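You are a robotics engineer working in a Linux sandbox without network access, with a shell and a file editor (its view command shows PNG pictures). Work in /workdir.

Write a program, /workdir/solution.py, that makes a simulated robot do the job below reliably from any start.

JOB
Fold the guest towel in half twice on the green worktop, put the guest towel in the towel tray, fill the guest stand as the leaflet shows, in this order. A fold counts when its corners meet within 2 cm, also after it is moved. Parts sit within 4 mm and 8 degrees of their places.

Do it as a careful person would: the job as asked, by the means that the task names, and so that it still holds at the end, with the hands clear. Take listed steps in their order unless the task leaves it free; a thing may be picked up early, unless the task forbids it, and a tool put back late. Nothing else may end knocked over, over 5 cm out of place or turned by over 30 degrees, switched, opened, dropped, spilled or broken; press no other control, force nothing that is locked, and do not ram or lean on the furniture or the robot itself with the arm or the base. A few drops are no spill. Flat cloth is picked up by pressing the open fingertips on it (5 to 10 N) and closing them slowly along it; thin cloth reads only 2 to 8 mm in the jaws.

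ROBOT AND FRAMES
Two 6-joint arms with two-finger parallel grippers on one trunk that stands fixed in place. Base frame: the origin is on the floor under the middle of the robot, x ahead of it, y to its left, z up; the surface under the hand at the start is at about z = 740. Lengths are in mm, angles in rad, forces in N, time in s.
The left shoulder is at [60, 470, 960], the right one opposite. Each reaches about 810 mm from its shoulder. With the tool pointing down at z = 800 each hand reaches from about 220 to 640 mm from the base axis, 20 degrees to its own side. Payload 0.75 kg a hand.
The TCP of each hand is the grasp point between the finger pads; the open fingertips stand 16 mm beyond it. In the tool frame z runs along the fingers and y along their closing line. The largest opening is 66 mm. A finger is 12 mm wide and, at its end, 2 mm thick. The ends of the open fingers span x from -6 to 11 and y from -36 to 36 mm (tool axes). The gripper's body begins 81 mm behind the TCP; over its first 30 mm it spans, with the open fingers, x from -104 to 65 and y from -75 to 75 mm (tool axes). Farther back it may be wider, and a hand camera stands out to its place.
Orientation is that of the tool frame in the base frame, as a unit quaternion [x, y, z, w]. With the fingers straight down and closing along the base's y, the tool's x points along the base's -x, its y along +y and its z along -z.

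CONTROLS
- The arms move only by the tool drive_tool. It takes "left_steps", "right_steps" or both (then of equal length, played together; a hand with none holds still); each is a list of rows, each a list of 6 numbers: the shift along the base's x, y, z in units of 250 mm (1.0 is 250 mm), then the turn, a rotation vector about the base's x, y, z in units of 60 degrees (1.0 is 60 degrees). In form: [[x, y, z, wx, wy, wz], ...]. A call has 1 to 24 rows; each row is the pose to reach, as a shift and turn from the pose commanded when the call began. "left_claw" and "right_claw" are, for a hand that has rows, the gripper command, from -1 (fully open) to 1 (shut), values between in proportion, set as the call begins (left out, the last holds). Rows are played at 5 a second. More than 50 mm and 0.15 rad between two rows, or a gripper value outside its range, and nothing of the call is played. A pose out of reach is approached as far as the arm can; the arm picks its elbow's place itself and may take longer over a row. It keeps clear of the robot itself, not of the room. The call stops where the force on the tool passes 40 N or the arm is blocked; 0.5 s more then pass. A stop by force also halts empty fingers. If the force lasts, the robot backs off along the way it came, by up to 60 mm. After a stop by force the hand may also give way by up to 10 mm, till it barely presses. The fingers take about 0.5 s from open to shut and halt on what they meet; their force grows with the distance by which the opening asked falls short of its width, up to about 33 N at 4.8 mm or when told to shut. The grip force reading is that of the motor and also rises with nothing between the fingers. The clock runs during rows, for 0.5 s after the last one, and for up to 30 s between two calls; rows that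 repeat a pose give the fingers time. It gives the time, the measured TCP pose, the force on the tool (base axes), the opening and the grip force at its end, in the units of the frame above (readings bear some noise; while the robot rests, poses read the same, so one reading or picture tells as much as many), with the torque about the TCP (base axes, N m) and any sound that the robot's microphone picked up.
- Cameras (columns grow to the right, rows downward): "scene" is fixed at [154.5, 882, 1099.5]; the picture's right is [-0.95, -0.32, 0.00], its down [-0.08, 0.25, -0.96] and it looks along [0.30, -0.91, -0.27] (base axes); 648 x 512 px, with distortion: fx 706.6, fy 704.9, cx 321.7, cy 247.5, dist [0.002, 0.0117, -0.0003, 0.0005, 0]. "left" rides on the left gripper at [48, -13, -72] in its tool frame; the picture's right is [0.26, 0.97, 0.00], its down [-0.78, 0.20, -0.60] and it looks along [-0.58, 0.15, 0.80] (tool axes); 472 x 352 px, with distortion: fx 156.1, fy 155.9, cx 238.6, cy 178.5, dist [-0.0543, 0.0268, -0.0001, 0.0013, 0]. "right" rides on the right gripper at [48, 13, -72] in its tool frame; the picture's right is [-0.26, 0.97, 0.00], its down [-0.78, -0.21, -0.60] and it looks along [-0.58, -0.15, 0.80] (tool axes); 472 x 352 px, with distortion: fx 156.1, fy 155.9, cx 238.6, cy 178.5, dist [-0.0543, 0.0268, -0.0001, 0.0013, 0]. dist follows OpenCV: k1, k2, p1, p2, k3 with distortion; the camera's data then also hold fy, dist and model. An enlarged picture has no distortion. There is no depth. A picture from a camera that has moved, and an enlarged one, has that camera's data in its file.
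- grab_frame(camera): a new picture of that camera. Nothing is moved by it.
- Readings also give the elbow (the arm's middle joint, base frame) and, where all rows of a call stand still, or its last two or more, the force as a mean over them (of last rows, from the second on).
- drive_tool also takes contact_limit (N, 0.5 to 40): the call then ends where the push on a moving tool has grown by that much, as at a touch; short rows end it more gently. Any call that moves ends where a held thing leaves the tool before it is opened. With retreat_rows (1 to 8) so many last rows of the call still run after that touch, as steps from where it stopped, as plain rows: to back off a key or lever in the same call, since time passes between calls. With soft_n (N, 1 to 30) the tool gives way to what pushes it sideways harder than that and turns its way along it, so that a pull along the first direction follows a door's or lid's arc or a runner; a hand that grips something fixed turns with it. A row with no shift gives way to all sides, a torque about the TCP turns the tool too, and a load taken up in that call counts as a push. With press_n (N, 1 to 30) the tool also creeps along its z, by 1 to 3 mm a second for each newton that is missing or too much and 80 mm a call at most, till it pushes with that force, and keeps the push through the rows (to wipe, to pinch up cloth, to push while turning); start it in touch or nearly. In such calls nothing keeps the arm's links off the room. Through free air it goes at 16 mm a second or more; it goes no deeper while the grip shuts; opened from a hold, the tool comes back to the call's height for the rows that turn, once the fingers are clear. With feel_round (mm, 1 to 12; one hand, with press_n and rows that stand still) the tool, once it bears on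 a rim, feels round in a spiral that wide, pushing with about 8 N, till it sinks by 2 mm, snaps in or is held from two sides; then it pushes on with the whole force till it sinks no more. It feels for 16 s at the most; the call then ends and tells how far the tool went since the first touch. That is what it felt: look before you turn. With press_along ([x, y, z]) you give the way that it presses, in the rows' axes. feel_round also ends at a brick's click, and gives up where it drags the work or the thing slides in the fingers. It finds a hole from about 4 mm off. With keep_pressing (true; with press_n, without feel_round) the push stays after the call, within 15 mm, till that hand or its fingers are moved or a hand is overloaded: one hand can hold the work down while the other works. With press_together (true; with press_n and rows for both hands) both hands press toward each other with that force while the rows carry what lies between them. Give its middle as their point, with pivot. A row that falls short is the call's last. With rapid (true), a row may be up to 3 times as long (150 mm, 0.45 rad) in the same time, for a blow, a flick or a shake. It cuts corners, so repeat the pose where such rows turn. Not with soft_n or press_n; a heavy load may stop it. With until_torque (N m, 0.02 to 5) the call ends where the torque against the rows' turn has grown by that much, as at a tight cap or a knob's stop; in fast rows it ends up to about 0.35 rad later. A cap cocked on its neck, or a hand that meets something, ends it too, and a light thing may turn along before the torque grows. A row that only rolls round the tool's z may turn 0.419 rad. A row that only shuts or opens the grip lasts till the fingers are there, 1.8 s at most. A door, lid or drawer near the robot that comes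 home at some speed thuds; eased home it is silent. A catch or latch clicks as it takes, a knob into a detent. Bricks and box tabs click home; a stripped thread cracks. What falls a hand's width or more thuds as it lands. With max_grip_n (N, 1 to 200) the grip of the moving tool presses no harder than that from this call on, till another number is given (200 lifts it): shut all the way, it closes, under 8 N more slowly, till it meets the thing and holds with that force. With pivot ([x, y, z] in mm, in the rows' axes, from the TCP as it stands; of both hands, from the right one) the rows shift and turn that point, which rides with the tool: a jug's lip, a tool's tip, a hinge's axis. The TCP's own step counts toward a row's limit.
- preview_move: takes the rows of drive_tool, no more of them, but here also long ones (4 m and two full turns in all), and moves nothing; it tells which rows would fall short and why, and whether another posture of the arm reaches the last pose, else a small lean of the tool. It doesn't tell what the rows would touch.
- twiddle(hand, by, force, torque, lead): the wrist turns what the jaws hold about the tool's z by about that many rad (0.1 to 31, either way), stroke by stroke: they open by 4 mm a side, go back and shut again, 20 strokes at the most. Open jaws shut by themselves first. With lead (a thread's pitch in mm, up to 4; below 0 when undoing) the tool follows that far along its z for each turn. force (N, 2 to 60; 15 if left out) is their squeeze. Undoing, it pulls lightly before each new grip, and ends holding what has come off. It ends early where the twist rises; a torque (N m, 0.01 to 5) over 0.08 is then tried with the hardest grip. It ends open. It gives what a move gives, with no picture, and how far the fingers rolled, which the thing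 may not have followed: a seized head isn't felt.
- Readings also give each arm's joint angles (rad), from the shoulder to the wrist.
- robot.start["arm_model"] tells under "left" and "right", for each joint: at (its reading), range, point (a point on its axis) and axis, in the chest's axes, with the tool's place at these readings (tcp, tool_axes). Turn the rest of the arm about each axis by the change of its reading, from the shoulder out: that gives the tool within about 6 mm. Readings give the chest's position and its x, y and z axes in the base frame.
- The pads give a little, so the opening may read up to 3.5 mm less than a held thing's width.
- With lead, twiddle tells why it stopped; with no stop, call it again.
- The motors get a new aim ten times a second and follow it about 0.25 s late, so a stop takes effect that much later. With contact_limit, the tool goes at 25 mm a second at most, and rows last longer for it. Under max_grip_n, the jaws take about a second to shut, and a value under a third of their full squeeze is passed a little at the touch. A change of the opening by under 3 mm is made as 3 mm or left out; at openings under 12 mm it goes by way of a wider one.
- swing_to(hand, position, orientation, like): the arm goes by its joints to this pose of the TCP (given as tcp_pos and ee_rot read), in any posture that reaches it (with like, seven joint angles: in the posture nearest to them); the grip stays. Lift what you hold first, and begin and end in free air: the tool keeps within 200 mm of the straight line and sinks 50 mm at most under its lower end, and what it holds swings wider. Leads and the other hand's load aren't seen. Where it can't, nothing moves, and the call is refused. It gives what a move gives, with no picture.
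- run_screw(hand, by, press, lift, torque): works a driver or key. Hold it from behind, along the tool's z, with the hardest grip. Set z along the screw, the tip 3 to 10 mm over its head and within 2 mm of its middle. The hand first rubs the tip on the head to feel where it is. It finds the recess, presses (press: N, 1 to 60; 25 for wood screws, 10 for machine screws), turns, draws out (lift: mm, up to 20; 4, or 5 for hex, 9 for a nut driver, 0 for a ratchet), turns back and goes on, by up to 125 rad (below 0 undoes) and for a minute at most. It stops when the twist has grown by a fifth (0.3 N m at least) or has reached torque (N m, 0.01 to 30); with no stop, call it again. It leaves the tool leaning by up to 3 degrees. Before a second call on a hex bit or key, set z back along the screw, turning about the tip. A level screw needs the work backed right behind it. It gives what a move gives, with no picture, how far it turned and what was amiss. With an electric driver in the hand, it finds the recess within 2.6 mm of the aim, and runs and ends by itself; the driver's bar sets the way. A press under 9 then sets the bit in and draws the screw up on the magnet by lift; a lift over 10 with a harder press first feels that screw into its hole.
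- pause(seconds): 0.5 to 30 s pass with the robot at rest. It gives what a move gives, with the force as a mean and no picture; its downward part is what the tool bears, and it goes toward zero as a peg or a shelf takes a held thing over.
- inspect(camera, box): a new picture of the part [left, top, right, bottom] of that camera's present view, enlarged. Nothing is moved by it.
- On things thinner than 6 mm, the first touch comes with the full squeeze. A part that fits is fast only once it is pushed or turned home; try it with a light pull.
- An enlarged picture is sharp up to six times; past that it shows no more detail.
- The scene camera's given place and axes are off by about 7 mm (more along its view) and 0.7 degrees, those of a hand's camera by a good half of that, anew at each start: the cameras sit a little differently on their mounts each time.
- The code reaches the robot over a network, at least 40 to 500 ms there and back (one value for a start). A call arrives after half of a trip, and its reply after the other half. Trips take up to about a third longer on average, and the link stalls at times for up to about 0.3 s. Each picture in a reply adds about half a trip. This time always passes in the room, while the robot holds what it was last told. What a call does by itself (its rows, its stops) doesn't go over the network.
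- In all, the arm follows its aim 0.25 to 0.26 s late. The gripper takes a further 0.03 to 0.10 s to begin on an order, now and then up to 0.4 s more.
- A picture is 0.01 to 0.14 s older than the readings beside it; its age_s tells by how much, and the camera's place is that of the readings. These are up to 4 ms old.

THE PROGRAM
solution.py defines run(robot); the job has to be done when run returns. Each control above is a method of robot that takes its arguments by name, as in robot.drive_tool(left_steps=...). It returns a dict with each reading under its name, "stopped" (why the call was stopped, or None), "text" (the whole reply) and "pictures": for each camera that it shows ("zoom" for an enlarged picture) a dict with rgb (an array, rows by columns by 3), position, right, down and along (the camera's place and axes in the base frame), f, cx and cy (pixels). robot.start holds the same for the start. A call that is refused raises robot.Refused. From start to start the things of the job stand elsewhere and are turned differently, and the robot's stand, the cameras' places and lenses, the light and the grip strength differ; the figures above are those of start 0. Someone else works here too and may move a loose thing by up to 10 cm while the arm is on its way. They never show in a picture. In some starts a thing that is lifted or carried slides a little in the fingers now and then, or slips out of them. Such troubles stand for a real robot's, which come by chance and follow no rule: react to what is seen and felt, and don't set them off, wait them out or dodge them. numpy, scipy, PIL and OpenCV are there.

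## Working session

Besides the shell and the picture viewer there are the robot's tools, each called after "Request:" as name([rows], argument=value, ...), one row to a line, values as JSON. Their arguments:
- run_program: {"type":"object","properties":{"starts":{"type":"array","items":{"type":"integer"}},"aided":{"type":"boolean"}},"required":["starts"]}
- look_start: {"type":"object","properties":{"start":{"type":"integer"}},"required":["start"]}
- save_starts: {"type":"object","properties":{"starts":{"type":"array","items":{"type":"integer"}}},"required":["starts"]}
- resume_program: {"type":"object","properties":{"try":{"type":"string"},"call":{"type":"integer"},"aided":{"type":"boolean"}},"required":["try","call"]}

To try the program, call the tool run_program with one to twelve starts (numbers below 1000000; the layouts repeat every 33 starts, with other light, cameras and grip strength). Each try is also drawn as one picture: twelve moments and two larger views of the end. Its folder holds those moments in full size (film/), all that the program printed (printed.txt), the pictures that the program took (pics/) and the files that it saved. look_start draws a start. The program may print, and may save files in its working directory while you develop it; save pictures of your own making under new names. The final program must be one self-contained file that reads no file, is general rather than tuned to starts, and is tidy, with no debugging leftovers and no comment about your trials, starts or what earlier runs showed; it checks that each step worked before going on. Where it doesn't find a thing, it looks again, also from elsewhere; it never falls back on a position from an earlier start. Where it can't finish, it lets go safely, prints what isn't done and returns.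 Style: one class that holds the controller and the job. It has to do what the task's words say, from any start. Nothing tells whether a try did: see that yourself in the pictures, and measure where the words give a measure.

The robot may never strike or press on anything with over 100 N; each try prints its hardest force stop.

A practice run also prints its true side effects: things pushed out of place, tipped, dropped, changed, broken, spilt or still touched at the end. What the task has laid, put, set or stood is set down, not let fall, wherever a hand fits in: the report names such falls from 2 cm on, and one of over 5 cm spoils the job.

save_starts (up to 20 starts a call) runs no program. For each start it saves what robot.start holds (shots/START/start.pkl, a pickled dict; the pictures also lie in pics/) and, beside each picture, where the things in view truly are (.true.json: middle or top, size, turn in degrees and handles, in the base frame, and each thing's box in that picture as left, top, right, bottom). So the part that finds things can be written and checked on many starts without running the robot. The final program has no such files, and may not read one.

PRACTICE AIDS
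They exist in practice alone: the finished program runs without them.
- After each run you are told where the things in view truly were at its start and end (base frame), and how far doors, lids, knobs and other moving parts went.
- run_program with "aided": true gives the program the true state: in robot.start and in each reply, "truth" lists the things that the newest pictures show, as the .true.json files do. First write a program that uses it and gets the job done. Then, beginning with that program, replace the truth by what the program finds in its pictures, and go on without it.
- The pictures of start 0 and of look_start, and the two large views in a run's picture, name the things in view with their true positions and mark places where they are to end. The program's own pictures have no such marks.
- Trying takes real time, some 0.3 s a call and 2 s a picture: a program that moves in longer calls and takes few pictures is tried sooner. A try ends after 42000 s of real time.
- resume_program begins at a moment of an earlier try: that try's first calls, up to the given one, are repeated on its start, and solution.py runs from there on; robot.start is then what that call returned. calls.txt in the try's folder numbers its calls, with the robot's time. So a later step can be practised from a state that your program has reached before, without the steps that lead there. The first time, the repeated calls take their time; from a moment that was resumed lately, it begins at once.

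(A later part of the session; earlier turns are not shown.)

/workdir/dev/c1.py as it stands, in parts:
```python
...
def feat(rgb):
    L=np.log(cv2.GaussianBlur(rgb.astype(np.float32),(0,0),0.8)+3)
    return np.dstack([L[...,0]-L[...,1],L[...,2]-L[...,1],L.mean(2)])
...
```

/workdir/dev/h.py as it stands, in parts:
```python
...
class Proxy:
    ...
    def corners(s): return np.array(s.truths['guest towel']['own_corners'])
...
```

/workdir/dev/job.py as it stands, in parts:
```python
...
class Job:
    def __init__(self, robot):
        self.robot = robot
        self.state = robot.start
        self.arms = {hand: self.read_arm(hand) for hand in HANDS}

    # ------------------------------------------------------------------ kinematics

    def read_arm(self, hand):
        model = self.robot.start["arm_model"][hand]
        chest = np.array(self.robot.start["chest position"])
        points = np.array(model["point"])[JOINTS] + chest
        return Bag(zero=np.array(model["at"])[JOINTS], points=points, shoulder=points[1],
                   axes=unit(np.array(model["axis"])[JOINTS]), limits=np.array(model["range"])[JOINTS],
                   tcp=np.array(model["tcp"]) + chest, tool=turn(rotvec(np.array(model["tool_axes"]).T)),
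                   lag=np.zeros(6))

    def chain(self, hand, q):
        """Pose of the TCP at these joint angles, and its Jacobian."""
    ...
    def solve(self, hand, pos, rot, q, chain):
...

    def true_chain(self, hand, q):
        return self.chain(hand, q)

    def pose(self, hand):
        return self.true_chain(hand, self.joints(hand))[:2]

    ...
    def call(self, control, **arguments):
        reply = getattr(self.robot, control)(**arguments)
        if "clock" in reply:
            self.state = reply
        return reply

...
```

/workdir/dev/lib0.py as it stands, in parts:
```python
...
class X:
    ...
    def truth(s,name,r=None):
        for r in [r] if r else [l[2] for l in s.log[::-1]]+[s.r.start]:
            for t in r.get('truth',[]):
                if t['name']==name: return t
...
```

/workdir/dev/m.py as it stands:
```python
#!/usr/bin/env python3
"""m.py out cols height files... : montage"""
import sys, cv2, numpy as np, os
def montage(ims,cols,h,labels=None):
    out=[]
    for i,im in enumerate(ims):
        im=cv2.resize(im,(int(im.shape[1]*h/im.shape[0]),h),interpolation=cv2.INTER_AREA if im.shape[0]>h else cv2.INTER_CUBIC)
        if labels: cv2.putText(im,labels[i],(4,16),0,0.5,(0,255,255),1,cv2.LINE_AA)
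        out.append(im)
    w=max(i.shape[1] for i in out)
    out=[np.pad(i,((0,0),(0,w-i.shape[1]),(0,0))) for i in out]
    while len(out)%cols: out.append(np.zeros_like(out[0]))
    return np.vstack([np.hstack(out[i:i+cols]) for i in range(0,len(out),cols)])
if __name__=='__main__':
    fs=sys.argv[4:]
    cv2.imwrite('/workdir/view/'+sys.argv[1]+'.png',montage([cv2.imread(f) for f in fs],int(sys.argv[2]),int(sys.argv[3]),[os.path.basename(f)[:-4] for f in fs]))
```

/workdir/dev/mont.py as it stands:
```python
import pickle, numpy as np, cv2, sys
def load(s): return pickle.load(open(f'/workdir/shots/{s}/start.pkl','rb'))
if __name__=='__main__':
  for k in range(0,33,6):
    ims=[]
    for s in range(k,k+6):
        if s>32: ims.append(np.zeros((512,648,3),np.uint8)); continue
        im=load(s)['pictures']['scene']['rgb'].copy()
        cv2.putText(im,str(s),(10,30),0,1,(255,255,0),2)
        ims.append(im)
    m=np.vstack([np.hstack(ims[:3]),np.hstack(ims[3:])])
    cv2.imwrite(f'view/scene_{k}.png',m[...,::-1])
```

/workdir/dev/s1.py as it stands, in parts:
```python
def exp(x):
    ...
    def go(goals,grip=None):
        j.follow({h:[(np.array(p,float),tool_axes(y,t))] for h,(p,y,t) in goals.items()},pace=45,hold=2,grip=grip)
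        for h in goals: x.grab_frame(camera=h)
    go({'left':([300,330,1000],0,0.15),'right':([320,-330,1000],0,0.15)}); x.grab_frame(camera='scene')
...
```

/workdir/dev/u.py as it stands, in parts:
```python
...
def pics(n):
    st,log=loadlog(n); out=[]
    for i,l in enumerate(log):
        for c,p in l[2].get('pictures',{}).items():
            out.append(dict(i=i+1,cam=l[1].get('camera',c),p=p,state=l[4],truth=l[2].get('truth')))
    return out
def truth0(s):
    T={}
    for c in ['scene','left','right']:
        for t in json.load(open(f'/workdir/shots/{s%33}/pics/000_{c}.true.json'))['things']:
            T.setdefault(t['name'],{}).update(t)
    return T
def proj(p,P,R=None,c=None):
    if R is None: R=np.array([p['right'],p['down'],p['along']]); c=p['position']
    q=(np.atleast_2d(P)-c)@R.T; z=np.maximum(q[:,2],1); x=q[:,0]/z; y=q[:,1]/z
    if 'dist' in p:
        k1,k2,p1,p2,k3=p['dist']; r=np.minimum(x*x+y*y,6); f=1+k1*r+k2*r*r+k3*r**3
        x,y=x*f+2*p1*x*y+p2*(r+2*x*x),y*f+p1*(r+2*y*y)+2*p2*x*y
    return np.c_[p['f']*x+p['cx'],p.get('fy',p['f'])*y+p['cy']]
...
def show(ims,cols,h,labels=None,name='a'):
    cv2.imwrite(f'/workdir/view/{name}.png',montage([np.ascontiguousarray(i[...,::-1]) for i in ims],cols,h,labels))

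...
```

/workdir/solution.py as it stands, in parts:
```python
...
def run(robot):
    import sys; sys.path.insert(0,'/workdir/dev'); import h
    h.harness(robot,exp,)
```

View /workdir/view/a.png

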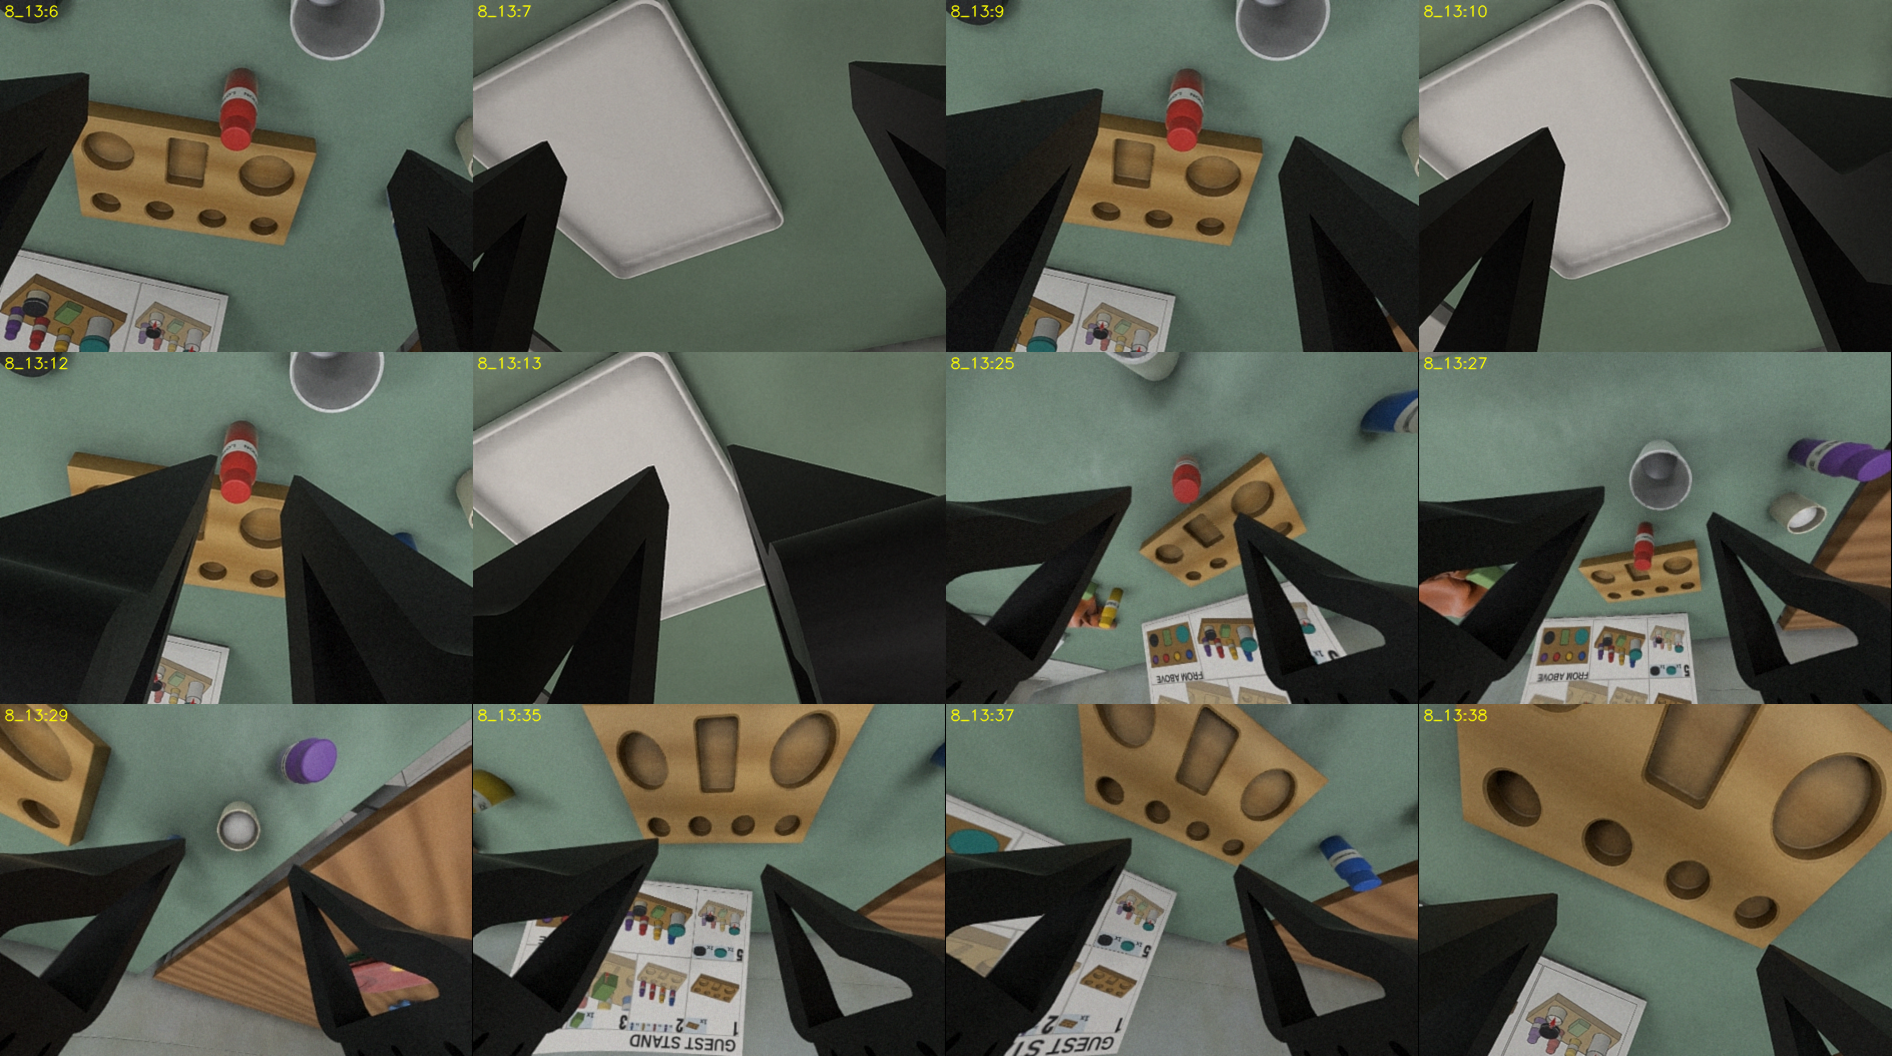

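```bash
cd /workdir/dev && cat > c2.py <<'E'
from u import *
from c1 import feat,table
from scipy.optimize import least_squares
from scipy import ndimage
S=[0,2,3,7,10,13,18,21,26,28,30,32]
out=[]
for s in S:
  P=pics(f'8_{s}')
  for h in('left','right'):
    obs={-1:[],1:[]}
    for q in P:
        if q['cam']!=h or not 5<q['i']<14: continue
        p=q['p']; st=q['state']; Rt=Rot.from_quat(st[h+'_ee_rot']).as_matrix(); tcp=np.array(st[h+'_tcp_pos']); w=st[h+'_gripper_width']
        R=np.array([p['right'],p['down'],p['along']])@Rt; c=(p['position']-tcp)@Rt
        F=feat(p['rgb']); dark=(F[...,2]<3.85)&(np.abs(F[...,0]+0.0)<0.35)&(np.abs(F[...,1])<0.35)
        dark=ndimage.binary_opening(dark,np.ones((3,3))); lab,n=ndimage.label(dark)
        for sg in(-1,1):
            u=proj(p,[[6,sg*(w/2+1),16],[0,sg*(w/2+6),0]],R,c); k=lab[int(u[1,1]),int(np.clip(u[1,0],0,471))]
            if not k: continue
            ys,xs=np.nonzero(lab==k); m=np.hypot(xs-u[0,0],ys-u[0,1])<70
            d=np.array([-sg*0.6,-0.8]); i=(xs[m]*d[0]+ys[m]*d[1]).argmax(); obs[sg].append((p,R,c,w,np.array([xs[m][i],ys[m][i]])))
    row=[]
    for sg in(-1,1):
        if len(obs[sg])<3: row+=[np.nan]*4; continue
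        f=lambda x:np.concatenate([proj(p,x+[0,sg*w/2,0],R,c)[0]-u for p,R,c,w,u in obs[sg]])
        r=least_squares(f,[6,0,16.]); row+=[*r.x,np.abs(r.fun).max()]
    print(s,h,np.round(c,1),np.round(row,1)); out.append(row)
out=np.array(out)
print(np.nanmedian(out[::2],0),np.nanmedian(out[1::2],0),np.nanmean(out,0))
E
python3 c2.py
```

```text
0 left [ 47.9 -12.9 -73.4] [ 8.7  0.3 17.3  1.   7.7  1.1 19.3  1.3]
0 right [ 49.1  12.6 -73.1] [ 6.7  1.5 14.7  0.7  5.8  1.8 16.2  1.5]
2 left [ 48.1 -12.7 -73.2] [ 5.4  2.6 21.2  0.6  4.9  3.4 21.9  0.6]
2 right [ 49.4  12.7 -73.4] [10.3 -3.2 18.3  0.2  nan  nan  nan  nan]
3 left [ 48.3 -13.  -73. ] [ 9.3  1.1 11.   0.3  8.9  1.6 11.2  0.6]
3 right [ 49.1  12.3 -73.2] [ 5.9 -3.2 20.   0.3  7.5 -2.3 17.8  1.2]
7 left [ 48.2 -12.6 -72.9] [ 7.7  0.5 20.8  0.7  7.   1.6 21.5  0.8]
7 right [ 49.4  12.5 -73.5] [11.6 -0.7  8.3  2.  12.  -0.3  8.4  0.7]
10 left [ 48.1 -13.  -73.3] [ 8.5 -1.8 15.5  0.4  8.1 -0.9 15.8  0.7]
10 right [ 49.1  12.3 -73.3] [10.6  1.2 19.4  0.6  nan  nan  nan  nan]
13 left [ 48.3 -12.7 -73.1] [ 8.8 -0.9 13.5  1.  10.7 -0.7  9.7  1.1]
13 right [ 49.4  12.4 -73. ] [11.6 -3.9 15.9  0.8 12.5 -3.3 15.3  0.9]
18 left [ 48.2 -12.9 -73. ] [ 8.2 -4.4 21.4  1.2  9.9 -4.6 17.3  0.7]
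18 right [ 49.2  12.5 -73.6] [15.6  5.1  8.5  2.1  nan  nan  nan  nan]
21 left [ 48.  -12.7 -73.1] [ 4.8 -2.7 22.1  0.2  4.9 -1.9 20.6  0.5]
21 right [ 49.2  12.7 -73. ] [ 9.  -0.3 16.5  0.6  nan  nan  nan  nan]
26 left [ 48.1 -12.7 -73.2] [ 5.4  2.6 21.2  0.6  4.9  3.4 21.9  0.6]
26 right [ 49.4  12.7 -73.4] [10.3 -3.2 18.3  0.2  nan  nan  nan  nan]
28 left [ 48.1 -12.9 -73.1] [ 6.3 -1.5 13.8  0.9 12.  -3.1  6.9 25. ]
28 right [ 49.4  12.2 -73.3] [ 3.2 -1.2 16.8  0.8  3.4 -0.3 17.   1.1]
30 left [ 48.  -12.8 -73. ] [ 8.5 -1.4 14.   0.7  8.1 -0.5 13.6  0.8]
30 right [ 49.1  12.4 -73.6] [ 6.6 -2.7 13.5  0.6 20.4 -1.2 -6.9 40.8]
32 left [ 48.1 -12.8 -73.3] [ 4.6 -0.5 18.2  1.4  4.2  0.1 18.1  1.5]
32 right [ 49.4  12.2 -73.3] [ 9.4 -0.6 17.9  0.2  nan  nan  nan  nan]
[ 7.94 -0.69 17.78  0.71  7.89 -0.21 17.69  0.74] [ 9.87 -0.97 16.64  0.6   9.73 -0.74 15.76  1.14] [ 8.21 -0.71 16.59  0.75  8.48 -0.34 14.77  4.46]
```

```bash
cd /workdir && cat > src/00_head.py <<'E'
"""Folds the guest towel twice, lays it in the tray and fills the guest stand."""
from types import SimpleNamespace as Bag

import cv2
import numpy as np
from scipy import ndimage
from scipy.spatial.transform import Rotation

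HANDS = ("left", "right")
UP = np.array([0.0, 0.0, 1.0])
TABLE = 740.0                  # height of the worktop

# The arm
JOINTS = [0, 1, 3, 4, 5, 6]    # the readings that belong to real joints
HAND_LENGTH = 200.0            # wrist to TCP
ARM_REACH = 580.0              # shoulder to wrist, short of the stretched arm
TIP = 16.0                     # fingertips beyond the TCP
OPEN = 66.0
JOINT_PLAY = np.array([2.5, 18.0, 7.0, 5.0, 3.5, 3.0]) / 1000

# How far the readings may be from the truth. For an arm: joint offsets, sag of shoulder, elbow and wrist,
# shift and turn of the hand, shift of the base. For the scene camera: shift and turn.
ARM_DOUBT = np.r_[.012, .02, .03, .03, .05, .04, .015, .015, .03, 2.5, 1.5, 1.5, .007, .007, .007, 2, 2, 2]
SCENE_DOUBT = np.r_[6, 6, 6, .009, .009, .009]
CAMERA_SLOTS = {"left": np.arange(18), "right": np.arange(18, 36), "scene": np.arange(36, 42)}

# Colours, as stretches of (log red/green, log blue/green) measured from the worktop's green
COLOURS = {
    "green": ((-.04, -.04), (.01, .01)), "pale": ((.14, .17), (.18, -.01)), "lime": ((-.02, -.24), (-.1, -.5)),
    "teal": ((-.35, .14), (-1.1, .14)), "blue": ((-.05, .45), (-.55, .78)), "purple": ((.32, .45), (.6, .85)),
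    "red": ((.75, .04), (1.4, -.08)), "orange": ((.56, -.1), (.85, -.6)), "wood": ((.36, -.28), (.55, -.85)),
    "yellow": ((.28, -.6), (.42, -1.8)),
}
LABEL = {name: i for i, name in enumerate([*COLOURS, "dark", "hidden"])}

# The view from above: its corner, its cells and their size
MAP_CORNER, MAP_SHAPE, CELL = np.array([90.0, -900.0]), (400, 840), 2.0


def unit(v):
    v = np.asarray(v, float)
    return v / (np.linalg.norm(v, axis=-1, keepdims=True) + 1e-12)


def length(v):
    return np.linalg.norm(v, axis=-1)


def turn(rotvec):
    return cv2.Rodrigues(np.asarray(rotvec, float))[0]


def rotvec(matrix):
    return Rotation.from_matrix(matrix).as_rotvec()


def heading(angle):
    return np.array([np.cos(angle), np.sin(angle), 0.0])


def bearing(v):
    return np.arctan2(v[1], v[0])


def wrap(angle, period=2 * np.pi):
    return (angle + period / 2) % period - period / 2


def at(xy, z):
    return np.array([xy[0], xy[1], z], float)


def tool_axes(yaw, tilt=0.0, toward=None):
    """Fingers down, camera facing `yaw`, then leaned by `tilt` toward a heading."""
    toward = yaw if toward is None else toward
    return turn(heading(toward - np.pi / 2) * tilt) @ turn(UP * yaw) @ np.diag([-1.0, 1.0, -1.0])


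def ring(z, radius, half=(0, 0), middle=(0, 0)):
    """A level circle, or with `half` a rectangle with rounded corners."""
    angles = (np.arange(32) + 0.5) * np.pi / 16
    spokes = np.c_[np.cos(angles), np.sin(angles)]
    return np.c_[middle + spokes * radius + np.sign(spokes) * half, np.full(32, float(z))]


def solid(low, high, radius, half=(0, 0), top_radius=None):
    return np.vstack([ring(low, radius, half), ring(high, top_radius or radius, half)])


def project(view, points):
    seen = (points - view.pos) @ view.rot.T
    return seen[..., :2] / np.maximum(seen[..., 2:], 5.0) * view.focal + view.centre


def on_level(view, pixels, z):
    """Where the rays through these pixels meet the height z."""
    flat = (np.asarray(pixels, float) - view.centre) / view.focal
    rays = np.concatenate([flat, np.ones_like(flat[..., :1])], -1) @ view.rot
    return view.pos + rays * (z - view.pos[2]) / np.minimum(rays[..., 2:], -1e-3)


def to_cells(points):
    return (np.asarray(points)[..., :2] - MAP_CORNER) / CELL


def from_cells(cells):
    return np.asarray(cells) * CELL + MAP_CORNER


def sample(image, pixels, smooth=False, outside=0):
    pixels = np.asarray(pixels, np.float32)
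    return cv2.remap(image, pixels, None, cv2.INTER_LINEAR if smooth else cv2.INTER_NEAREST,
                     borderMode=cv2.BORDER_CONSTANT, borderValue=outside)


def paint(shape, outlines):
    """A mask of the convex hulls of these sets of (column, row) points."""
    mask = np.zeros(shape, np.uint8)
    for points in outlines:
        hull = cv2.convexHull(np.round(np.clip(points, -4000, 4000) * 8).astype(np.int32))
        cv2.fillConvexPoly(mask, hull, 1, shift=3)
    return mask > 0


def grow(mask, cells):
    return cv2.distanceTransform((~mask).astype(np.uint8), cv2.DIST_L2, 5) <= cells


def miniature(colour):
    return dict(colours=[colour], trim=["pale", "dark"], pieces=[solid(0.5, 54, 13), solid(54, 74.5, 10.5)])


# The stand's pockets, in its own frame (x to the right, y to the back), and the things on the worktop
POCKETS = [ring(21, 14.3, middle=(x, 40)) for x in (-78, -26, 26, 78)] + [
    ring(21, 25.8, middle=(-68, -27)), ring(21, 22.3, middle=(72, -26.5)), ring(21, 3, (15, 25), (4.5, -27))]
THINGS = {
    "stand": dict(colours=["wood"], pieces=[solid(0, 22, 0.5, (103.5, 62.5))], pockets=POCKETS, turns=True),
    "tray": dict(colours=["pale"], pieces=[solid(2, 25, 12, (90, 120), 15)], turns=True),
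    "blue miniature": miniature("blue"), "yellow miniature": miniature("yellow"),
    "red miniature": miniature("red"), "purple miniature": miniature("purple"),
    "soap": dict(colours=["lime"], pieces=[solid(0, 28, 2, (14, 24))], turns=True),
    "tumbler": dict(colours=["pale", "dark"], pieces=[solid(0, 72, 24.5, top_radius=25.5)]),
    "cotton pot": dict(colours=["pale"], trim=["dark"], pieces=[solid(0, 42, 21)]),
    "tumbler cover": dict(colours=["teal"], pieces=[solid(0, 14, 29)]),
    "pot lid": dict(colours=["dark"], trim=["pale"], pieces=[solid(0, 14, 24.5)]),
}


E
python3 - <<'E'
s=open('/workdir/src/10_motion.py').read()
s=s.replace('''        self.arms = {hand: self.read_arm(hand) for hand in HANDS}
''','''        self.arms = {hand: self.read_arm(hand) for hand in HANDS}
        self.things = {}
        for i, (name, form) in enumerate(THINGS.items()):
            form = {"trim": [], "pockets": [], "turns": False, **form}
            self.things[name] = Bag(name=name, slots=42 + 3 * i + np.arange(3), base=TABLE, known=False, loose=True,
                                    seen=None, **form)
        # One estimate for the errors of the readings and the places (x, y, turn) of the things
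        doubt = np.r_[ARM_DOUBT, ARM_DOUBT, SCENE_DOUBT, np.ones(3 * len(THINGS))]
        self.estimate, self.spread = np.zeros(len(doubt)), np.diag(doubt ** 2)
        self.green = {}
''')
s=s.replace('lag=np.zeros(6))\n\n    def chain','lag=np.zeros(6), mount=np.zeros(3), looked_from=None)\n\n    def chain')
s=s.replace('''    def true_chain(self, hand, q):
        return self.chain(hand, q)
''','''    @staticmethod
    def error_model(rot, jac):
        """The shift and turn of the hand for each of the arm's errors."""
        hinges = jac[:, [1, 2, 4]]
        load = (hinges[2] - 100 * np.cross(hinges[3:].T, rot[:, 2])[:, 2]) / [400, 300, 100]
        return np.hstack([jac, hinges * load, np.kron(np.eye(2), rot), np.eye(6)[:, :3]])

    def true_chain(self, hand, q):
        pos, rot, jac = self.chain(hand, q)
        error = self.error_model(rot, jac) @ self.estimate[CAMERA_SLOTS[hand]]
        return pos + error[:3], turn(error[3:]) @ rot, jac
''')
open('/workdir/src/10_motion.py','w').write(s)
E
cat > src/20_vision.py <<'E'

    # ------------------------------------------------------------------ pictures

    def picture(self, camera, box=None):
        if box is None:
            return self.develop(camera, self.call("grab_frame", camera=camera)["pictures"][camera])
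        return self.develop(camera, self.call("inspect", camera=camera, box=[int(v) for v in box])["pictures"]["zoom"])

    def develop(self, camera, picture):
        """A picture without distortion, its colours named, with what places its camera."""
        focal = np.array([picture["f"], picture.get("fy", picture["f"])])
        view = Bag(camera=camera, focal=focal, centre=np.array([picture["cx"], picture["cy"]]), jitter=np.zeros(6),
                   told_pos=np.array(picture["position"], float), fitted={},
                   told_rot=turn(rotvec(np.array([picture[axis] for axis in ("right", "down", "along")]))))
        rgb = picture["rgb"].astype(np.float32)
        if "dist" in picture:
            matrix = np.array([[focal[0], 0, view.centre[0]], [0, focal[1], view.centre[1]], [0, 0, 1]])
            rgb = cv2.undistort(rgb, matrix, np.array(picture["dist"], float))
        light = np.log(cv2.GaussianBlur(rgb, (0, 0), 0.8) + 3)
        tone = np.dstack([light[..., 0] - light[..., 1], light[..., 2] - light[..., 1], light.mean(2)])
        view.tone = tone - self.worktop_green(camera, tone)
        view.labels = self.name_colours(view.tone)
        view.lever = np.zeros((6, len(self.estimate)))
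        if camera in HANDS:
            view.joints = self.joints(camera)
            view.pivot, view.tool, jac = self.chain(camera, view.joints)
            view.told_pos += view.tool @ self.arms[camera].mount
            view.lever[:, CAMERA_SLOTS[camera]] = self.error_model(view.tool, jac)
        else:
            view.pivot = view.told_pos
            view.lever[:, CAMERA_SLOTS[camera]] = np.eye(6)
        return self.aim(view)

    def aim(self, view, estimate=None):
        error = view.lever @ (self.estimate if estimate is None else estimate) + view.jitter
        spin = turn(error[3:])
        view.rot, view.pos = view.told_rot @ spin.T, view.pivot + error[:3] + spin @ (view.told_pos - view.pivot)
        return view

    def worktop_green(self, camera, tone):
        tones = tone[::3, ::3].reshape(-1, 3)
        green, reach = self.green.get(camera), (0.05, 0.05, 0.7)
        if green is None:
            green, reach = np.array([-0.25, -0.17, 4.6]), (0.15, 0.2, 1.0)
        for _ in range(3):
            alike = (np.abs(tones - green) < reach).all(1)
            if alike.mean() > 0.04:
                green = np.median(tones[alike], 0)
            reach = (0.05, 0.05, 0.5)
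        self.green.setdefault(camera, green)
        return green.astype(np.float32)

    @staticmethod
    def name_colours(tone):
        hue = tone[..., :2]
        gaps = []
        for first, last in np.array(list(COLOURS.values()), np.float32):
            along = np.clip((hue - first) @ (last - first) / ((last - first) ** 2).sum(), 0, 1)
            gaps.append(((hue - first - along[..., None] * (last - first)) ** 2).sum(-1))
        labels = np.argmin(gaps, 0).astype(np.uint8)
        dark = (labels == LABEL["pale"]) & (tone[..., 2] < -0.42) | (tone[..., 2] < -1.5)
        labels[dark] = LABEL["dark"]
        patches, _ = ndimage.label(cv2.morphologyEx(dark.astype(np.uint8), cv2.MORPH_OPEN, np.ones((4, 4))))
        rim = np.unique(np.r_[patches[1], patches[-2], patches[:, 1], patches[:, -2]])
        labels[grow(np.isin(patches, rim[rim > 0]), 1.5)] = LABEL["hidden"]
        return labels

    @staticmethod
    def from_above(view, z=TABLE):
        """The picture's colour labels on the map, as if all lay at height z."""
        ground = np.c_[view.rot[:, :2] * CELL, view.rot @ (at(MAP_CORNER, z) - view.pos)]
        seen = np.indices(MAP_SHAPE).transpose(1, 2, 0) @ ground[:, :2].T + ground[:, 2]
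        pixels = seen[..., :2] / np.maximum(seen[..., 2:], 1e-3) * view.focal + view.centre
        return sample(view.labels, np.clip(pixels, -9, 9000), outside=LABEL["hidden"])

    def find_mount(self, hand, sightings):
        """Where the hand's camera really sits, from the fingertips' corners at several openings."""
        rays, offsets = [], []
        for view, opening in sightings:
            rot, pos = view.told_rot @ view.tool, (view.told_pos - view.pivot) @ view.tool
            told = Bag(rot=rot, pos=pos, focal=view.focal, centre=view.centre)
            rows, columns = np.nonzero(view.labels == LABEL["hidden"])
            pixels = np.c_[columns, rows]
            for side in (-1, 1):
                corner = np.array([6.0, side * (opening / 2 + 0.3), TIP])
                outward = np.array([-0.6 * side, -0.8])
                near = pixels[length(pixels - project(told, corner)) < 0.11 * view.focal[0]]
                if len(near):
                    pixel = near[np.argmax(near @ outward)] - 1.2 * outward
                    ray = unit(np.r_[(pixel - view.centre) / view.focal, 1.0] @ rot)
                    rays.append(np.eye(3) - np.outer(ray, ray))
                    offsets.append(rays[-1] @ (corner - pos))
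        shift, trust = np.zeros(3), np.ones(len(rays))
        for scale in (3, 2, 1, 0.5, 0.3, 0.3):
            shift = np.linalg.solve(np.tensordot(trust, rays, 1) + 0.003 * np.eye(3), trust @ offsets)
            trust = 1 / (1 + (length(rays @ shift - offsets) / scale) ** 2) ** 2
        self.arms[hand].mount += shift
        for view, _ in sightings:
            view.told_pos += view.tool @ shift
        return trust.sum() > 0.55 * 2 * len(sightings)

    # ------------------------------------------------------------------ finding things

    def place_of(self, thing, estimate=None):
        x, y, yaw = (self.estimate if estimate is None else estimate)[thing.slots]
        return np.array([x, y, thing.base]), turn(UP * yaw)

    def match(self, view, above, thing, guess, yaws):
        """Slides the thing's outline over the map near a guess. Returns its best score and place."""
        def worth(*values):
            table = np.full(len(LABEL), values[0], np.float32)
            for names, value in zip((thing.trim, thing.colours, ["green"], ["hidden"]), values[1:]):
                table[[LABEL[name] for name in names]] = value
            return table

        best = (-1.0, None)
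        for yaw in yaws:
            shadows = [to_cells(on_level(view, project(view, at(guess, thing.base) + piece @ turn(UP * yaw).T), TABLE))
                       for piece in thing.pieces]
            low = np.vstack(shadows).min(0).astype(int) - 6
            size = np.vstack(shadows).max(0).astype(int) + 7 - low
            if size.max() > 260:
                break
            inside = paint(size, [(shadow - low)[:, ::-1] for shadow in shadows])
            around = grow(inside, 5) & ~grow(inside, 1)
            slack = 8 + size.max() // 5
            window = sample(above, (np.indices(size + 2 * slack).T + low - slack)[..., ::-1], outside=LABEL["hidden"]).T
            scores = sum(cv2.matchTemplate(table[window], (mask * share / mask.sum()).astype(np.float32), cv2.TM_CCORR)
                         for table, mask, share in ((worth(-0.3, 0.5, 1, -1, 0), inside, 0.65),
                                                    (worth(0.3, -0.1, -1, 1, 0), around, 0.35)))
            cell = np.array(np.unravel_index(scores.argmax(), scores.shape))
            if scores.max() > best[0]:
                shrink = 1 - (thing.base + thing.pieces[-1][-1, 2] / 2 - TABLE) / (view.pos[2] - TABLE)
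                best = (scores.max(), np.r_[guess[:2] + (cell - slack) * CELL * shrink, yaw])
        return best

    def spot(self, view, above, thing):
        """The best match of a thing among the patches of its colour."""
        mask = np.isin(above, [LABEL[name] for name in thing.colours]).astype(np.uint8)
        mask = cv2.morphologyEx(mask, cv2.MORPH_OPEN, np.ones((3, 3)))
        count, _, stats, middles = cv2.connectedComponentsWithStats(mask)
        points = np.vstack(thing.pieces)
        width, depth, height = np.ptp(points, axis=0)
        best = (-1.0, None)
        for area, middle in zip(stats[1:, 4] * CELL ** 2, from_cells(middles[1:, ::-1])):
            rise = (thing.base + height / 2 - TABLE) / (view.pos[2] - TABLE)
            slope = length(middle - view.pos[:2]) / (view.pos[2] - TABLE)
            expected = (width * depth + width * height * slope) / (1 - rise) ** 2
            if rise > 0.7 or slope > 3.5 or not 0.15 < area / expected < 2.5:
                continue
            guess = middle + (view.pos[:2] - middle) * rise
            found = self.match(view, above, thing, guess, np.arange(-np.pi, 0, 0.2) if thing.turns else [0.0])
            if found[0] > 0.3:
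                yaws = found[1][2] + np.arange(-0.12, 0.13, 0.04) if thing.turns else [0.0]
                best = max(best, self.match(view, above, thing, found[1], yaws), key=lambda pair: pair[0])
        return best

    def edges(self, view, thing, pos, rot, reach, cover=None):
        """Searches across the thing's outline for its edges in the picture.

        Returns the outline's points in the thing's frame, their normals in the picture, the pixels of their
        edges, which of them are rims of pockets, and the share of the visible outline that was found.
        """
        hulls = [project(view, pos + piece @ rot.T) for piece in thing.pieces]
        points, normals, pocket = [], [], []
        for i, piece in enumerate(thing.pieces + thing.pockets):
            pixels = project(view, pos + piece @ rot.T)
            order = cv2.convexHull(pixels.astype(np.float32), returnPoints=False)[:, 0]
            order = np.r_[order, order[0]]
            sides = np.diff(pixels[order], axis=0)
            way = np.r_[0, np.cumsum(length(sides) + 1e-9)]
            stops = np.linspace(0, way[-1], int(np.clip(way[-1] / 3, 12, 40 if i else 90)), endpoint=False)
            local = np.stack([np.interp(stops, way, column) for column in piece[order].T], 1)
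            outward = unit(sides[np.searchsorted(way, stops, "right") - 1] @ [[0, -1], [1, 0]])
            if i < len(hulls) > 1:
                beside = project(view, pos + local @ rot.T) + outward
                clear = ~sample(paint(view.labels.shape, hulls[:i] + hulls[i + 1:]).astype(np.uint8), beside[None])[0]\
                    .astype(bool)
                local, outward = local[clear], outward[clear]
            points.append(local), normals.append(outward), pocket.append(np.full(len(local), i >= len(hulls)))
        points, normals, pocket = np.vstack(points), np.vstack(normals), np.concatenate(pocket)
        pixels = project(view, pos + points @ rot.T)
        steps = np.arange(-reach - 3, reach + 3.1, 0.5)
        lines = pixels[:, None] + steps[:, None] * normals[:, None]
        tones, labels = sample(view.tone, lines, True), sample(view.labels, lines, outside=LABEL["hidden"])
        blocked = labels == LABEL["hidden"]
        if cover is not None:
            blocked |= sample(cover.astype(np.uint8), lines) > 0
        own = np.isin(labels, [LABEL[name] for name in thing.colours + thing.trim])
        change = tones[:, 8:-4] - tones[:, 4:-8]
        strength = np.where(pocket[:, None], 0.6 * change[..., 2], length(change * [1, 1, 0.2]))
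        free = ~(blocked[:, :-12] | blocked[:, 6:-6] | blocked[:, 12:])
        fitting = own[:, 1:-11] & (own[:, 11:-1] == pocket[:, None]) & free
        peaks = (strength == ndimage.maximum_filter1d(strength, 3, axis=1)) & fitting
        peaks[:, [0, -1]] = False
        best = (strength * peaks * (1 - 0.5 * (steps[6:-6] / reach) ** 2)).argmax(1).clip(1, len(steps) - 14)
        before, peak, after = (strength[np.arange(len(best)), best + k] for k in (-1, 0, 1))
        found = peaks[np.arange(len(best)), best] & (peak > 0.045)
        offset = steps[6:-6][best] + 0.25 * (after - before) / np.maximum(2 * peak - before - after, 1e-6)
        return Bag(points=points[found], normals=normals[found], pocket=pocket[found],
                   pixels=(pixels + offset[:, None] * normals)[found],
                   share=found.sum() / max(free[:, len(steps) // 2 - 6].sum(), 1), count=len(found))

    @staticmethod
    def edge_misses(view, edges, pos, rot):
        """How far the edges lie outside the outline in mm, and how that falls as its points shift."""
        points = pos + edges.points @ rot.T
        seen = (points - view.pos) @ view.rot.T
        scale = np.maximum(seen[:, 2], 5.0) / view.focal[0]
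        misses = ((edges.pixels - project(view, points)) * edges.normals).sum(1) * scale
        slopes = np.c_[edges.normals, -(edges.normals * seen[:, :2]).sum(1) / np.maximum(seen[:, 2], 5.0)] @ view.rot
        return points, misses, slopes, np.hypot(0.35 * scale, 0.25)

    def study(self, view, search=()):
        """Fits the things' outlines in a picture, and so corrects their places and the camera's."""
        above = self.from_above(self.aim(view))
        size = len(self.estimate)
        prior = np.r_[self.estimate, np.zeros(6)]
        spread = np.zeros((size + 6, size + 6))
        spread[:size, :size] = self.spread
        spread[size:, size:] = np.diag(np.square([.3, .3, .3, .001, .001, .001])) * (view.camera in HANDS or 0.01)
        if view.camera in HANDS:
            arm, joints = self.arms[view.camera], CAMERA_SLOTS[view.camera][:6]
            if arm.looked_from is not None:
                spread[joints, joints] += 0.003 ** 2 * min(length(view.joints - arm.looked_from), 1.5)
            arm.looked_from = view.joints
        spotted = self.spot_all(view, above, search)
        for name, place in spotted.items():
            thing = self.things[name]
            if not thing.known:
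                prior[thing.slots] = place
                spread[thing.slots], spread[:, thing.slots] = 0, 0
                spread[thing.slots, thing.slots] = 50 ** 2, 50 ** 2, 0.3 ** 2
            elif thing.turns:
                place[2] = prior[thing.slots[2]] + wrap(place[2] - prior[thing.slots[2]], np.pi)
        things = [thing for thing in self.things.values() if thing.name in spotted or thing.known]
        state, jumps = prior.copy(), {name: 20.0 for name in spotted}
        for stage, reach in enumerate((3.5, 3.0, 2.0, 1.5)):
            places = {thing.name: self.place_of(thing, state) for thing in things}
            if stage == 0:
                places.update({name: (at(p, self.things[name].base), turn(UP * p[2])) for name, p in spotted.items()})
            found = self.all_edges(view, [t for t in things if stage > 1 or t.name in spotted], places, reach)
            for k in range(6 if stage == 0 else 3):
                state, after = self.adjust(view, found, state, prior, spread, jumps, 0 if stage + k < 4 else 1)
        self.estimate, self.spread = state[:size], after[:size, :size]
        for name, edges in found.items():
            view.fitted[name] = edges
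            if edges.fit > 0.5 and len(edges.points) > 0.25 * edges.count:
                self.things[name].known, self.things[name].seen = True, self.state["clock"]
        return view

    def spot_all(self, view, above, names):
        spotted = {}
        matches = {name: self.spot(view, above, self.things[name]) for name in names}
        for name, (score, place) in sorted(matches.items(), key=lambda item: -item[1][0]):
            thing = self.things[name]
            near = thing.known and place is not None and length(place[:2] - self.estimate[thing.slots[:2]]) < 45
            if score > (0.5 if near else 0.68) and all(length(place[:2] - p[:2]) > 22 for p in spotted.values()):
                spotted[name] = place
        return spotted

    def all_edges(self, view, things, places, reach):
        shadows = {name: [project(view, pos + piece @ rot.T) for piece in self.things[name].pieces]
                   for name, (pos, rot) in places.items() if (pos - view.pos) @ view.rot[2] > 60}
        found = {}
        for thing in things:
            if thing.name in shadows:
                pos, rot = places[thing.name]
                cover = paint(view.labels.shape, [shadow for name in shadows for shadow in shadows[name]
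                                                  if name not in (thing.name, "stand", "tray")])
                pixel = view.focal[0] / length(pos - view.pos)
                edges = self.edges(view, thing, pos, rot, np.ceil(reach * np.clip(1.6 * pixel, 1, 3)), cover)
                if len(edges.points) >= 8 and edges.share > 0.4:
                    found[thing.name] = edges
        return found

    def adjust(self, view, found, state, prior, spread, jumps, strict):
        """One Gauss-Newton step. A thing that disagrees with the rest is taken to have been moved."""
        size = len(self.estimate)
        spread, lever = spread.copy(), np.c_[view.lever, np.eye(6)]
        information, pull = np.zeros_like(spread), np.zeros(size + 6)
        for name, edges in found.items():
            thing = self.things[name]
            pos, rot = self.place_of(thing, state)
            points, misses, slopes, noise = self.edge_misses(view, edges, pos, rot)
            rows = -np.c_[slopes, np.cross(points - view.pivot - lever[:3] @ state, slopes)] @ lever
            rows[:, thing.slots] = np.c_[slopes[:, :2], np.cross(points - pos, slopes)[:, 2] * thing.turns]
            swell = np.c_[edges.pocket, ~edges.pocket] * noise[:, None]
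            weights = min(1.0, (60 if thing.pockets else 14) / len(misses)) / noise ** 2
            if strict:
                close = 1 / (1 + ((misses - np.median(misses)) / noise / 2) ** 2) ** 2
                edges.fit, edges.misses = edges.share * (close > 0.25).mean(), misses
                weights = weights * close
            weights = np.diag(weights) - (weights[:, None] * swell) @ np.linalg.solve(
                swell.T @ (weights[:, None] * swell) + np.eye(2) / 2, swell.T * weights)
            information += rows.T @ weights @ rows
            pull += rows.T @ weights @ (misses + rows @ (state - prior))
            spread[thing.slots, thing.slots] += jumps.setdefault(name, 2.0) ** 2 * np.array([1, 1, 4e-4])
        gain = np.linalg.inv(np.eye(size + 6) + information @ spread)
        force = gain @ pull
        for name in found:
            jumps[name] = max(0.3 * jumps[name] ** 2 * length(force[self.things[name].slots] * [1, 1, 0.02]), 0.05)
        state = prior + spread @ force
        view.jitter = state[size:]
        self.aim(view, state[:size])
        after = spread @ gain
        return state, (after + after.T) / 2
E
cat > dev/v1.py <<'E'
import sys,time,subprocess,importlib
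subprocess.run('cat /workdir/src/[0-8]*.py > /workdir/dev/job.py',shell=True)
from u import *
import job,h as H
from job import *
NAME={'stand':'guest stand','tray':'towel tray','soap':'wrapped guest soap','tumbler':'guest tumbler'}
def overlay(j,v,rgb,s=1):
    im=cv2.resize(rgb,None,fx=s,fy=s,interpolation=cv2.INTER_CUBIC)
    for n,e in v.fitted.items():
        t=j.things[n]; pos,rot=j.place_of(t)
        for pc in t.pieces+t.pockets:
            px=(project(v,pos+pc@rot.T)+.5)*s-.5; cv2.polylines(im,[cv2.convexHull(np.round(np.clip(px,-3000,3000)*8).astype(np.int32))],True,(255,0,255),1,cv2.LINE_AA,3)
        for q in (e.pixels+.5)*s-.5: cv2.circle(im,tuple(np.round(q).astype(int)),1,(0,255,255),-1)
    return im
def und(p):
    return cv2.undistort(p['rgb'],np.array([[p['f'],0,p['cx']],[0,p['fy'],p['cy']],[0,0,1]]),p['dist']) if 'dist' in p else p['rgb']
def terr(j,T):
    E=[];A=[];B=[]
    for n,t in j.things.items():
        if t.known:
            tt=T[NAME.get(n,n)]; A.append(j.estimate[t.slots[:2]]); B.append(tt.get('centre',tt.get('top'))[:2])
    A=np.array(A);B=np.array(B); d=(A-B).mean(0); a=A-A.mean(0); b=B-B.mean(0); th=np.arctan2((b[:,0]*a[:,1]-b[:,1]*a[:,0]).sum(),(a*b).sum())
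    r=a-b@turn(UP*th)[:2,:2].T
    return 'n%d off %s rot %.1f scale %.3f res %s'%(len(A),d.round(1),np.degrees(th),np.sqrt((a*a).sum()/(b*b).sum()),length(r).round(1))
def one(run,verb=False,sel=()):
    x=H.Proxy(None,run); j=Job(x); P=pics(run); T=truth0(int(run.split('_')[1])); ims=[]
    for c in('scene','left','right'): j.develop(c,x.start['pictures'][c])
    for h in HANDS:
        S=[]
        for q in P:
            if q['cam']==h and 5<q['i']<14: j.state=q['state']; S.append((j.develop(h,q['p']),j.width(h)))
        ok=j.find_mount(h,S)
        if verb or not ok: print(h,'mount',j.arms[h].mount,ok)
    P.sort(key=lambda q:q['cam']!='scene'); inn=[]
    for q in P:
        if 5<q['i']<14: continue
        j.state=q['state']; t0=time.time(); v=j.develop(q['cam'],q['p']); before=j.pose(q['cam']) if q['cam'] in HANDS else None
        for t in q['truth']: T.setdefault(t['name'],{}).update(t)
        p0=v.pos.copy(); R0=v.rot.copy(); g=on_level(v,v.centre-[0,40],TABLE); u=project(v,g)
        j.study(v,list(j.things))
        d=on_level(v,u,TABLE)-g; inn.append(length(d))
        if verb: print(q['i'],q['cam'],'dpos',(v.pos-p0).round(1),'drot',np.degrees(rotvec(v.rot.T@R0)).round(2),'ground',d[:2].round(1),' '.join('%s:%.1f'%(n[:3]+n[-1],e.fit) for n,e in v.fitted.items()),'%.1fs'%(time.time()-t0))
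        if q['i'] in sel: ims.append(overlay(j,v,und(q['p']),2))
    print(run,terr(j,T),'\n   inn',np.round(inn,1))
    if verb: print(j.estimate[:18]/ARM_DOUBT,'\n',j.estimate[18:36]/ARM_DOUBT,'\n',j.estimate[36:42]/SCENE_DOUBT)
    if ims: show(ims,2,704)
    return j
if __name__=='__main__':
    if len(sys.argv)>1: one(sys.argv[1],True,[int(a) for a in sys.argv[2:]])
    else:
        for s in [0,2,3,7,10,13,18,21,26,28,30,32]: one(f'8_{s}')
E
cd dev && python3 v1.py 8_13 2 4 27 38
```

```text
left mount [-2.91  0.02  4.8 ] False
right mount [-5.35  3.33  0.04] True
4 scene dpos [-0.7 -0.5  6.8] drot [-0.09 -0.44  0.05] ground [10.3  6.3] stad:1.0 tray:1.0 blue:0.9 yele:0.7 tumr:1.0 cott:1.0 1.0s
2 left dpos [-2.3  0.9  1.4] drot [-1.25 -0.74 -0.67] ground [ 4.2 -8.2] stad:0.9 pure:0.7 soap:0.7 tumr:0.7 cott:0.8 tumr:0.9 0.7s
3 right dpos [-5.  -4.5 -0.1] drot [ 0.63 -1.95  3.04] ground [11.7  9.5] tray:0.9 soap:0.4 tumr:1.0 0.5s
15 left dpos [-0.9 -3.  -0. ] drot [-0.08  0.13  0.38] ground [-3.2 -1.8] stad:0.8 blue:0.8 pure:0.6 cott:0.9 0.7s
16 right dpos [ 1.8  4.8 -5.3] drot [-0.48  0.05 -0.12] ground [-3.3 -1.8] stad:0.8 yele:0.5 soap:0.6 tumr:0.9 tumr:0.9 0.5s
18 left dpos [ 0.5 -0.1 -0.8] drot [ 0.09 -0.1  -0.15] ground [0.2 0.1] stad:0.8 tray:0.9 yele:0.7 soap:0.8 tumr:0.9 0.8s
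19 right dpos [ 1.1 -0.6 -0.6] drot [-0.07  0.04  0.15] ground [0.2 0.2] tray:1.0 0.5s
21 left dpos [ 1.3  0.3 -0.4] drot [-0.21 -0.25 -0.  ] ground [ 2.7 -0.8] stad:0.7 pure:0.5 tumr:0.7 cott:0.8 tumr:0.9 0.8s
22 right dpos [1.4 1.6 0.4] drot [0.27 0.01 0.14] ground [1.5 3.3] stad:0.9 tray:0.9 tumr:0.9 0.8s
25 left dpos [-0.1 -1.   1.6] drot [-0.07 -0.17  0.25] ground [ 1.3 -1.4] stad:0.8 blue:0.6 yele:0.4 rede:0.6 soap:0.8 0.7s
27 left dpos [-0.9  1.  -1.3] drot [ 0.01  0.05 -0.05] ground [-1.7  1.1] stad:0.7 rede:0.5 pure:0.5 soap:0.8 tumr:0.6 cott:0.8 0.7s
29 left dpos [ 1.4 -1.1  1. ] drot [-0.11 -0.1  -0.19] ground [ 2.2 -1.4] stad:0.9 pure:0.7 cott:1.0 0.4s
31 left dpos [-3.4 -2.   1.5] drot [ 0.03  0.34 -0.09] ground [-3.9 -2.2] yele:0.4 0.5s
33 left dpos [ 3.9  1.7 -4. ] drot [ 0.28 -0.32  0.2 ] ground [3.5 5.5] tray:0.9 yele:0.5 soap:0.8 0.4s
35 left dpos [ 0.7 -0.7  0.4] drot [ 0.09 -0.18  0.16] ground [2. 0.] stad:0.7 yele:0.6 0.6s
37 left dpos [ 0.3  0.5 -0.3] drot [-0.12 -0.03 -0.1 ] ground [ 0.3 -0.2] stad:0.7 blue:0.7 0.5s
38 left dpos [ 0.2 -0.2 -0.5] drot [ 0.05  0.01 -0.  ] ground [-0.2 -0.2] stad:0.8 0.4s
41 right dpos [0. 0. 0.] drot [0. 0. 0.] ground [0. 0.]  0.3s
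8_13 n10 off [ 6.8 -0.3] rot -0.3 scale 1.007 res [0.7 3.6 3.4 1.6 0.8 2.9 2.4 1.1 2.5 1.8] 
   inn [12.1  9.2 15.   3.7  3.8  0.2  0.3  2.8  3.6  2.   2.   2.6  4.4  6.5  2.   0.4  0.3  0. ]
[ 0.1  -0.26 -0.02  0.02 -0.51  0.01 -0.33  0.35 -0.3  -0.07  0.78  0.36 -0.23  0.92 -0.01  0.14  0.61  0.06] 
 [ 0.28 -0.46 -0.14 -0.2  -0.58 -1.21 -0.41 -0.17  0.    0.17 -0.21  0.07 -0.08 -0.36 -0.21 -0.82 -0.33 -0.14] 
 [ 1.71 -0.87  0.63  0.16 -1.02  0.53]
```

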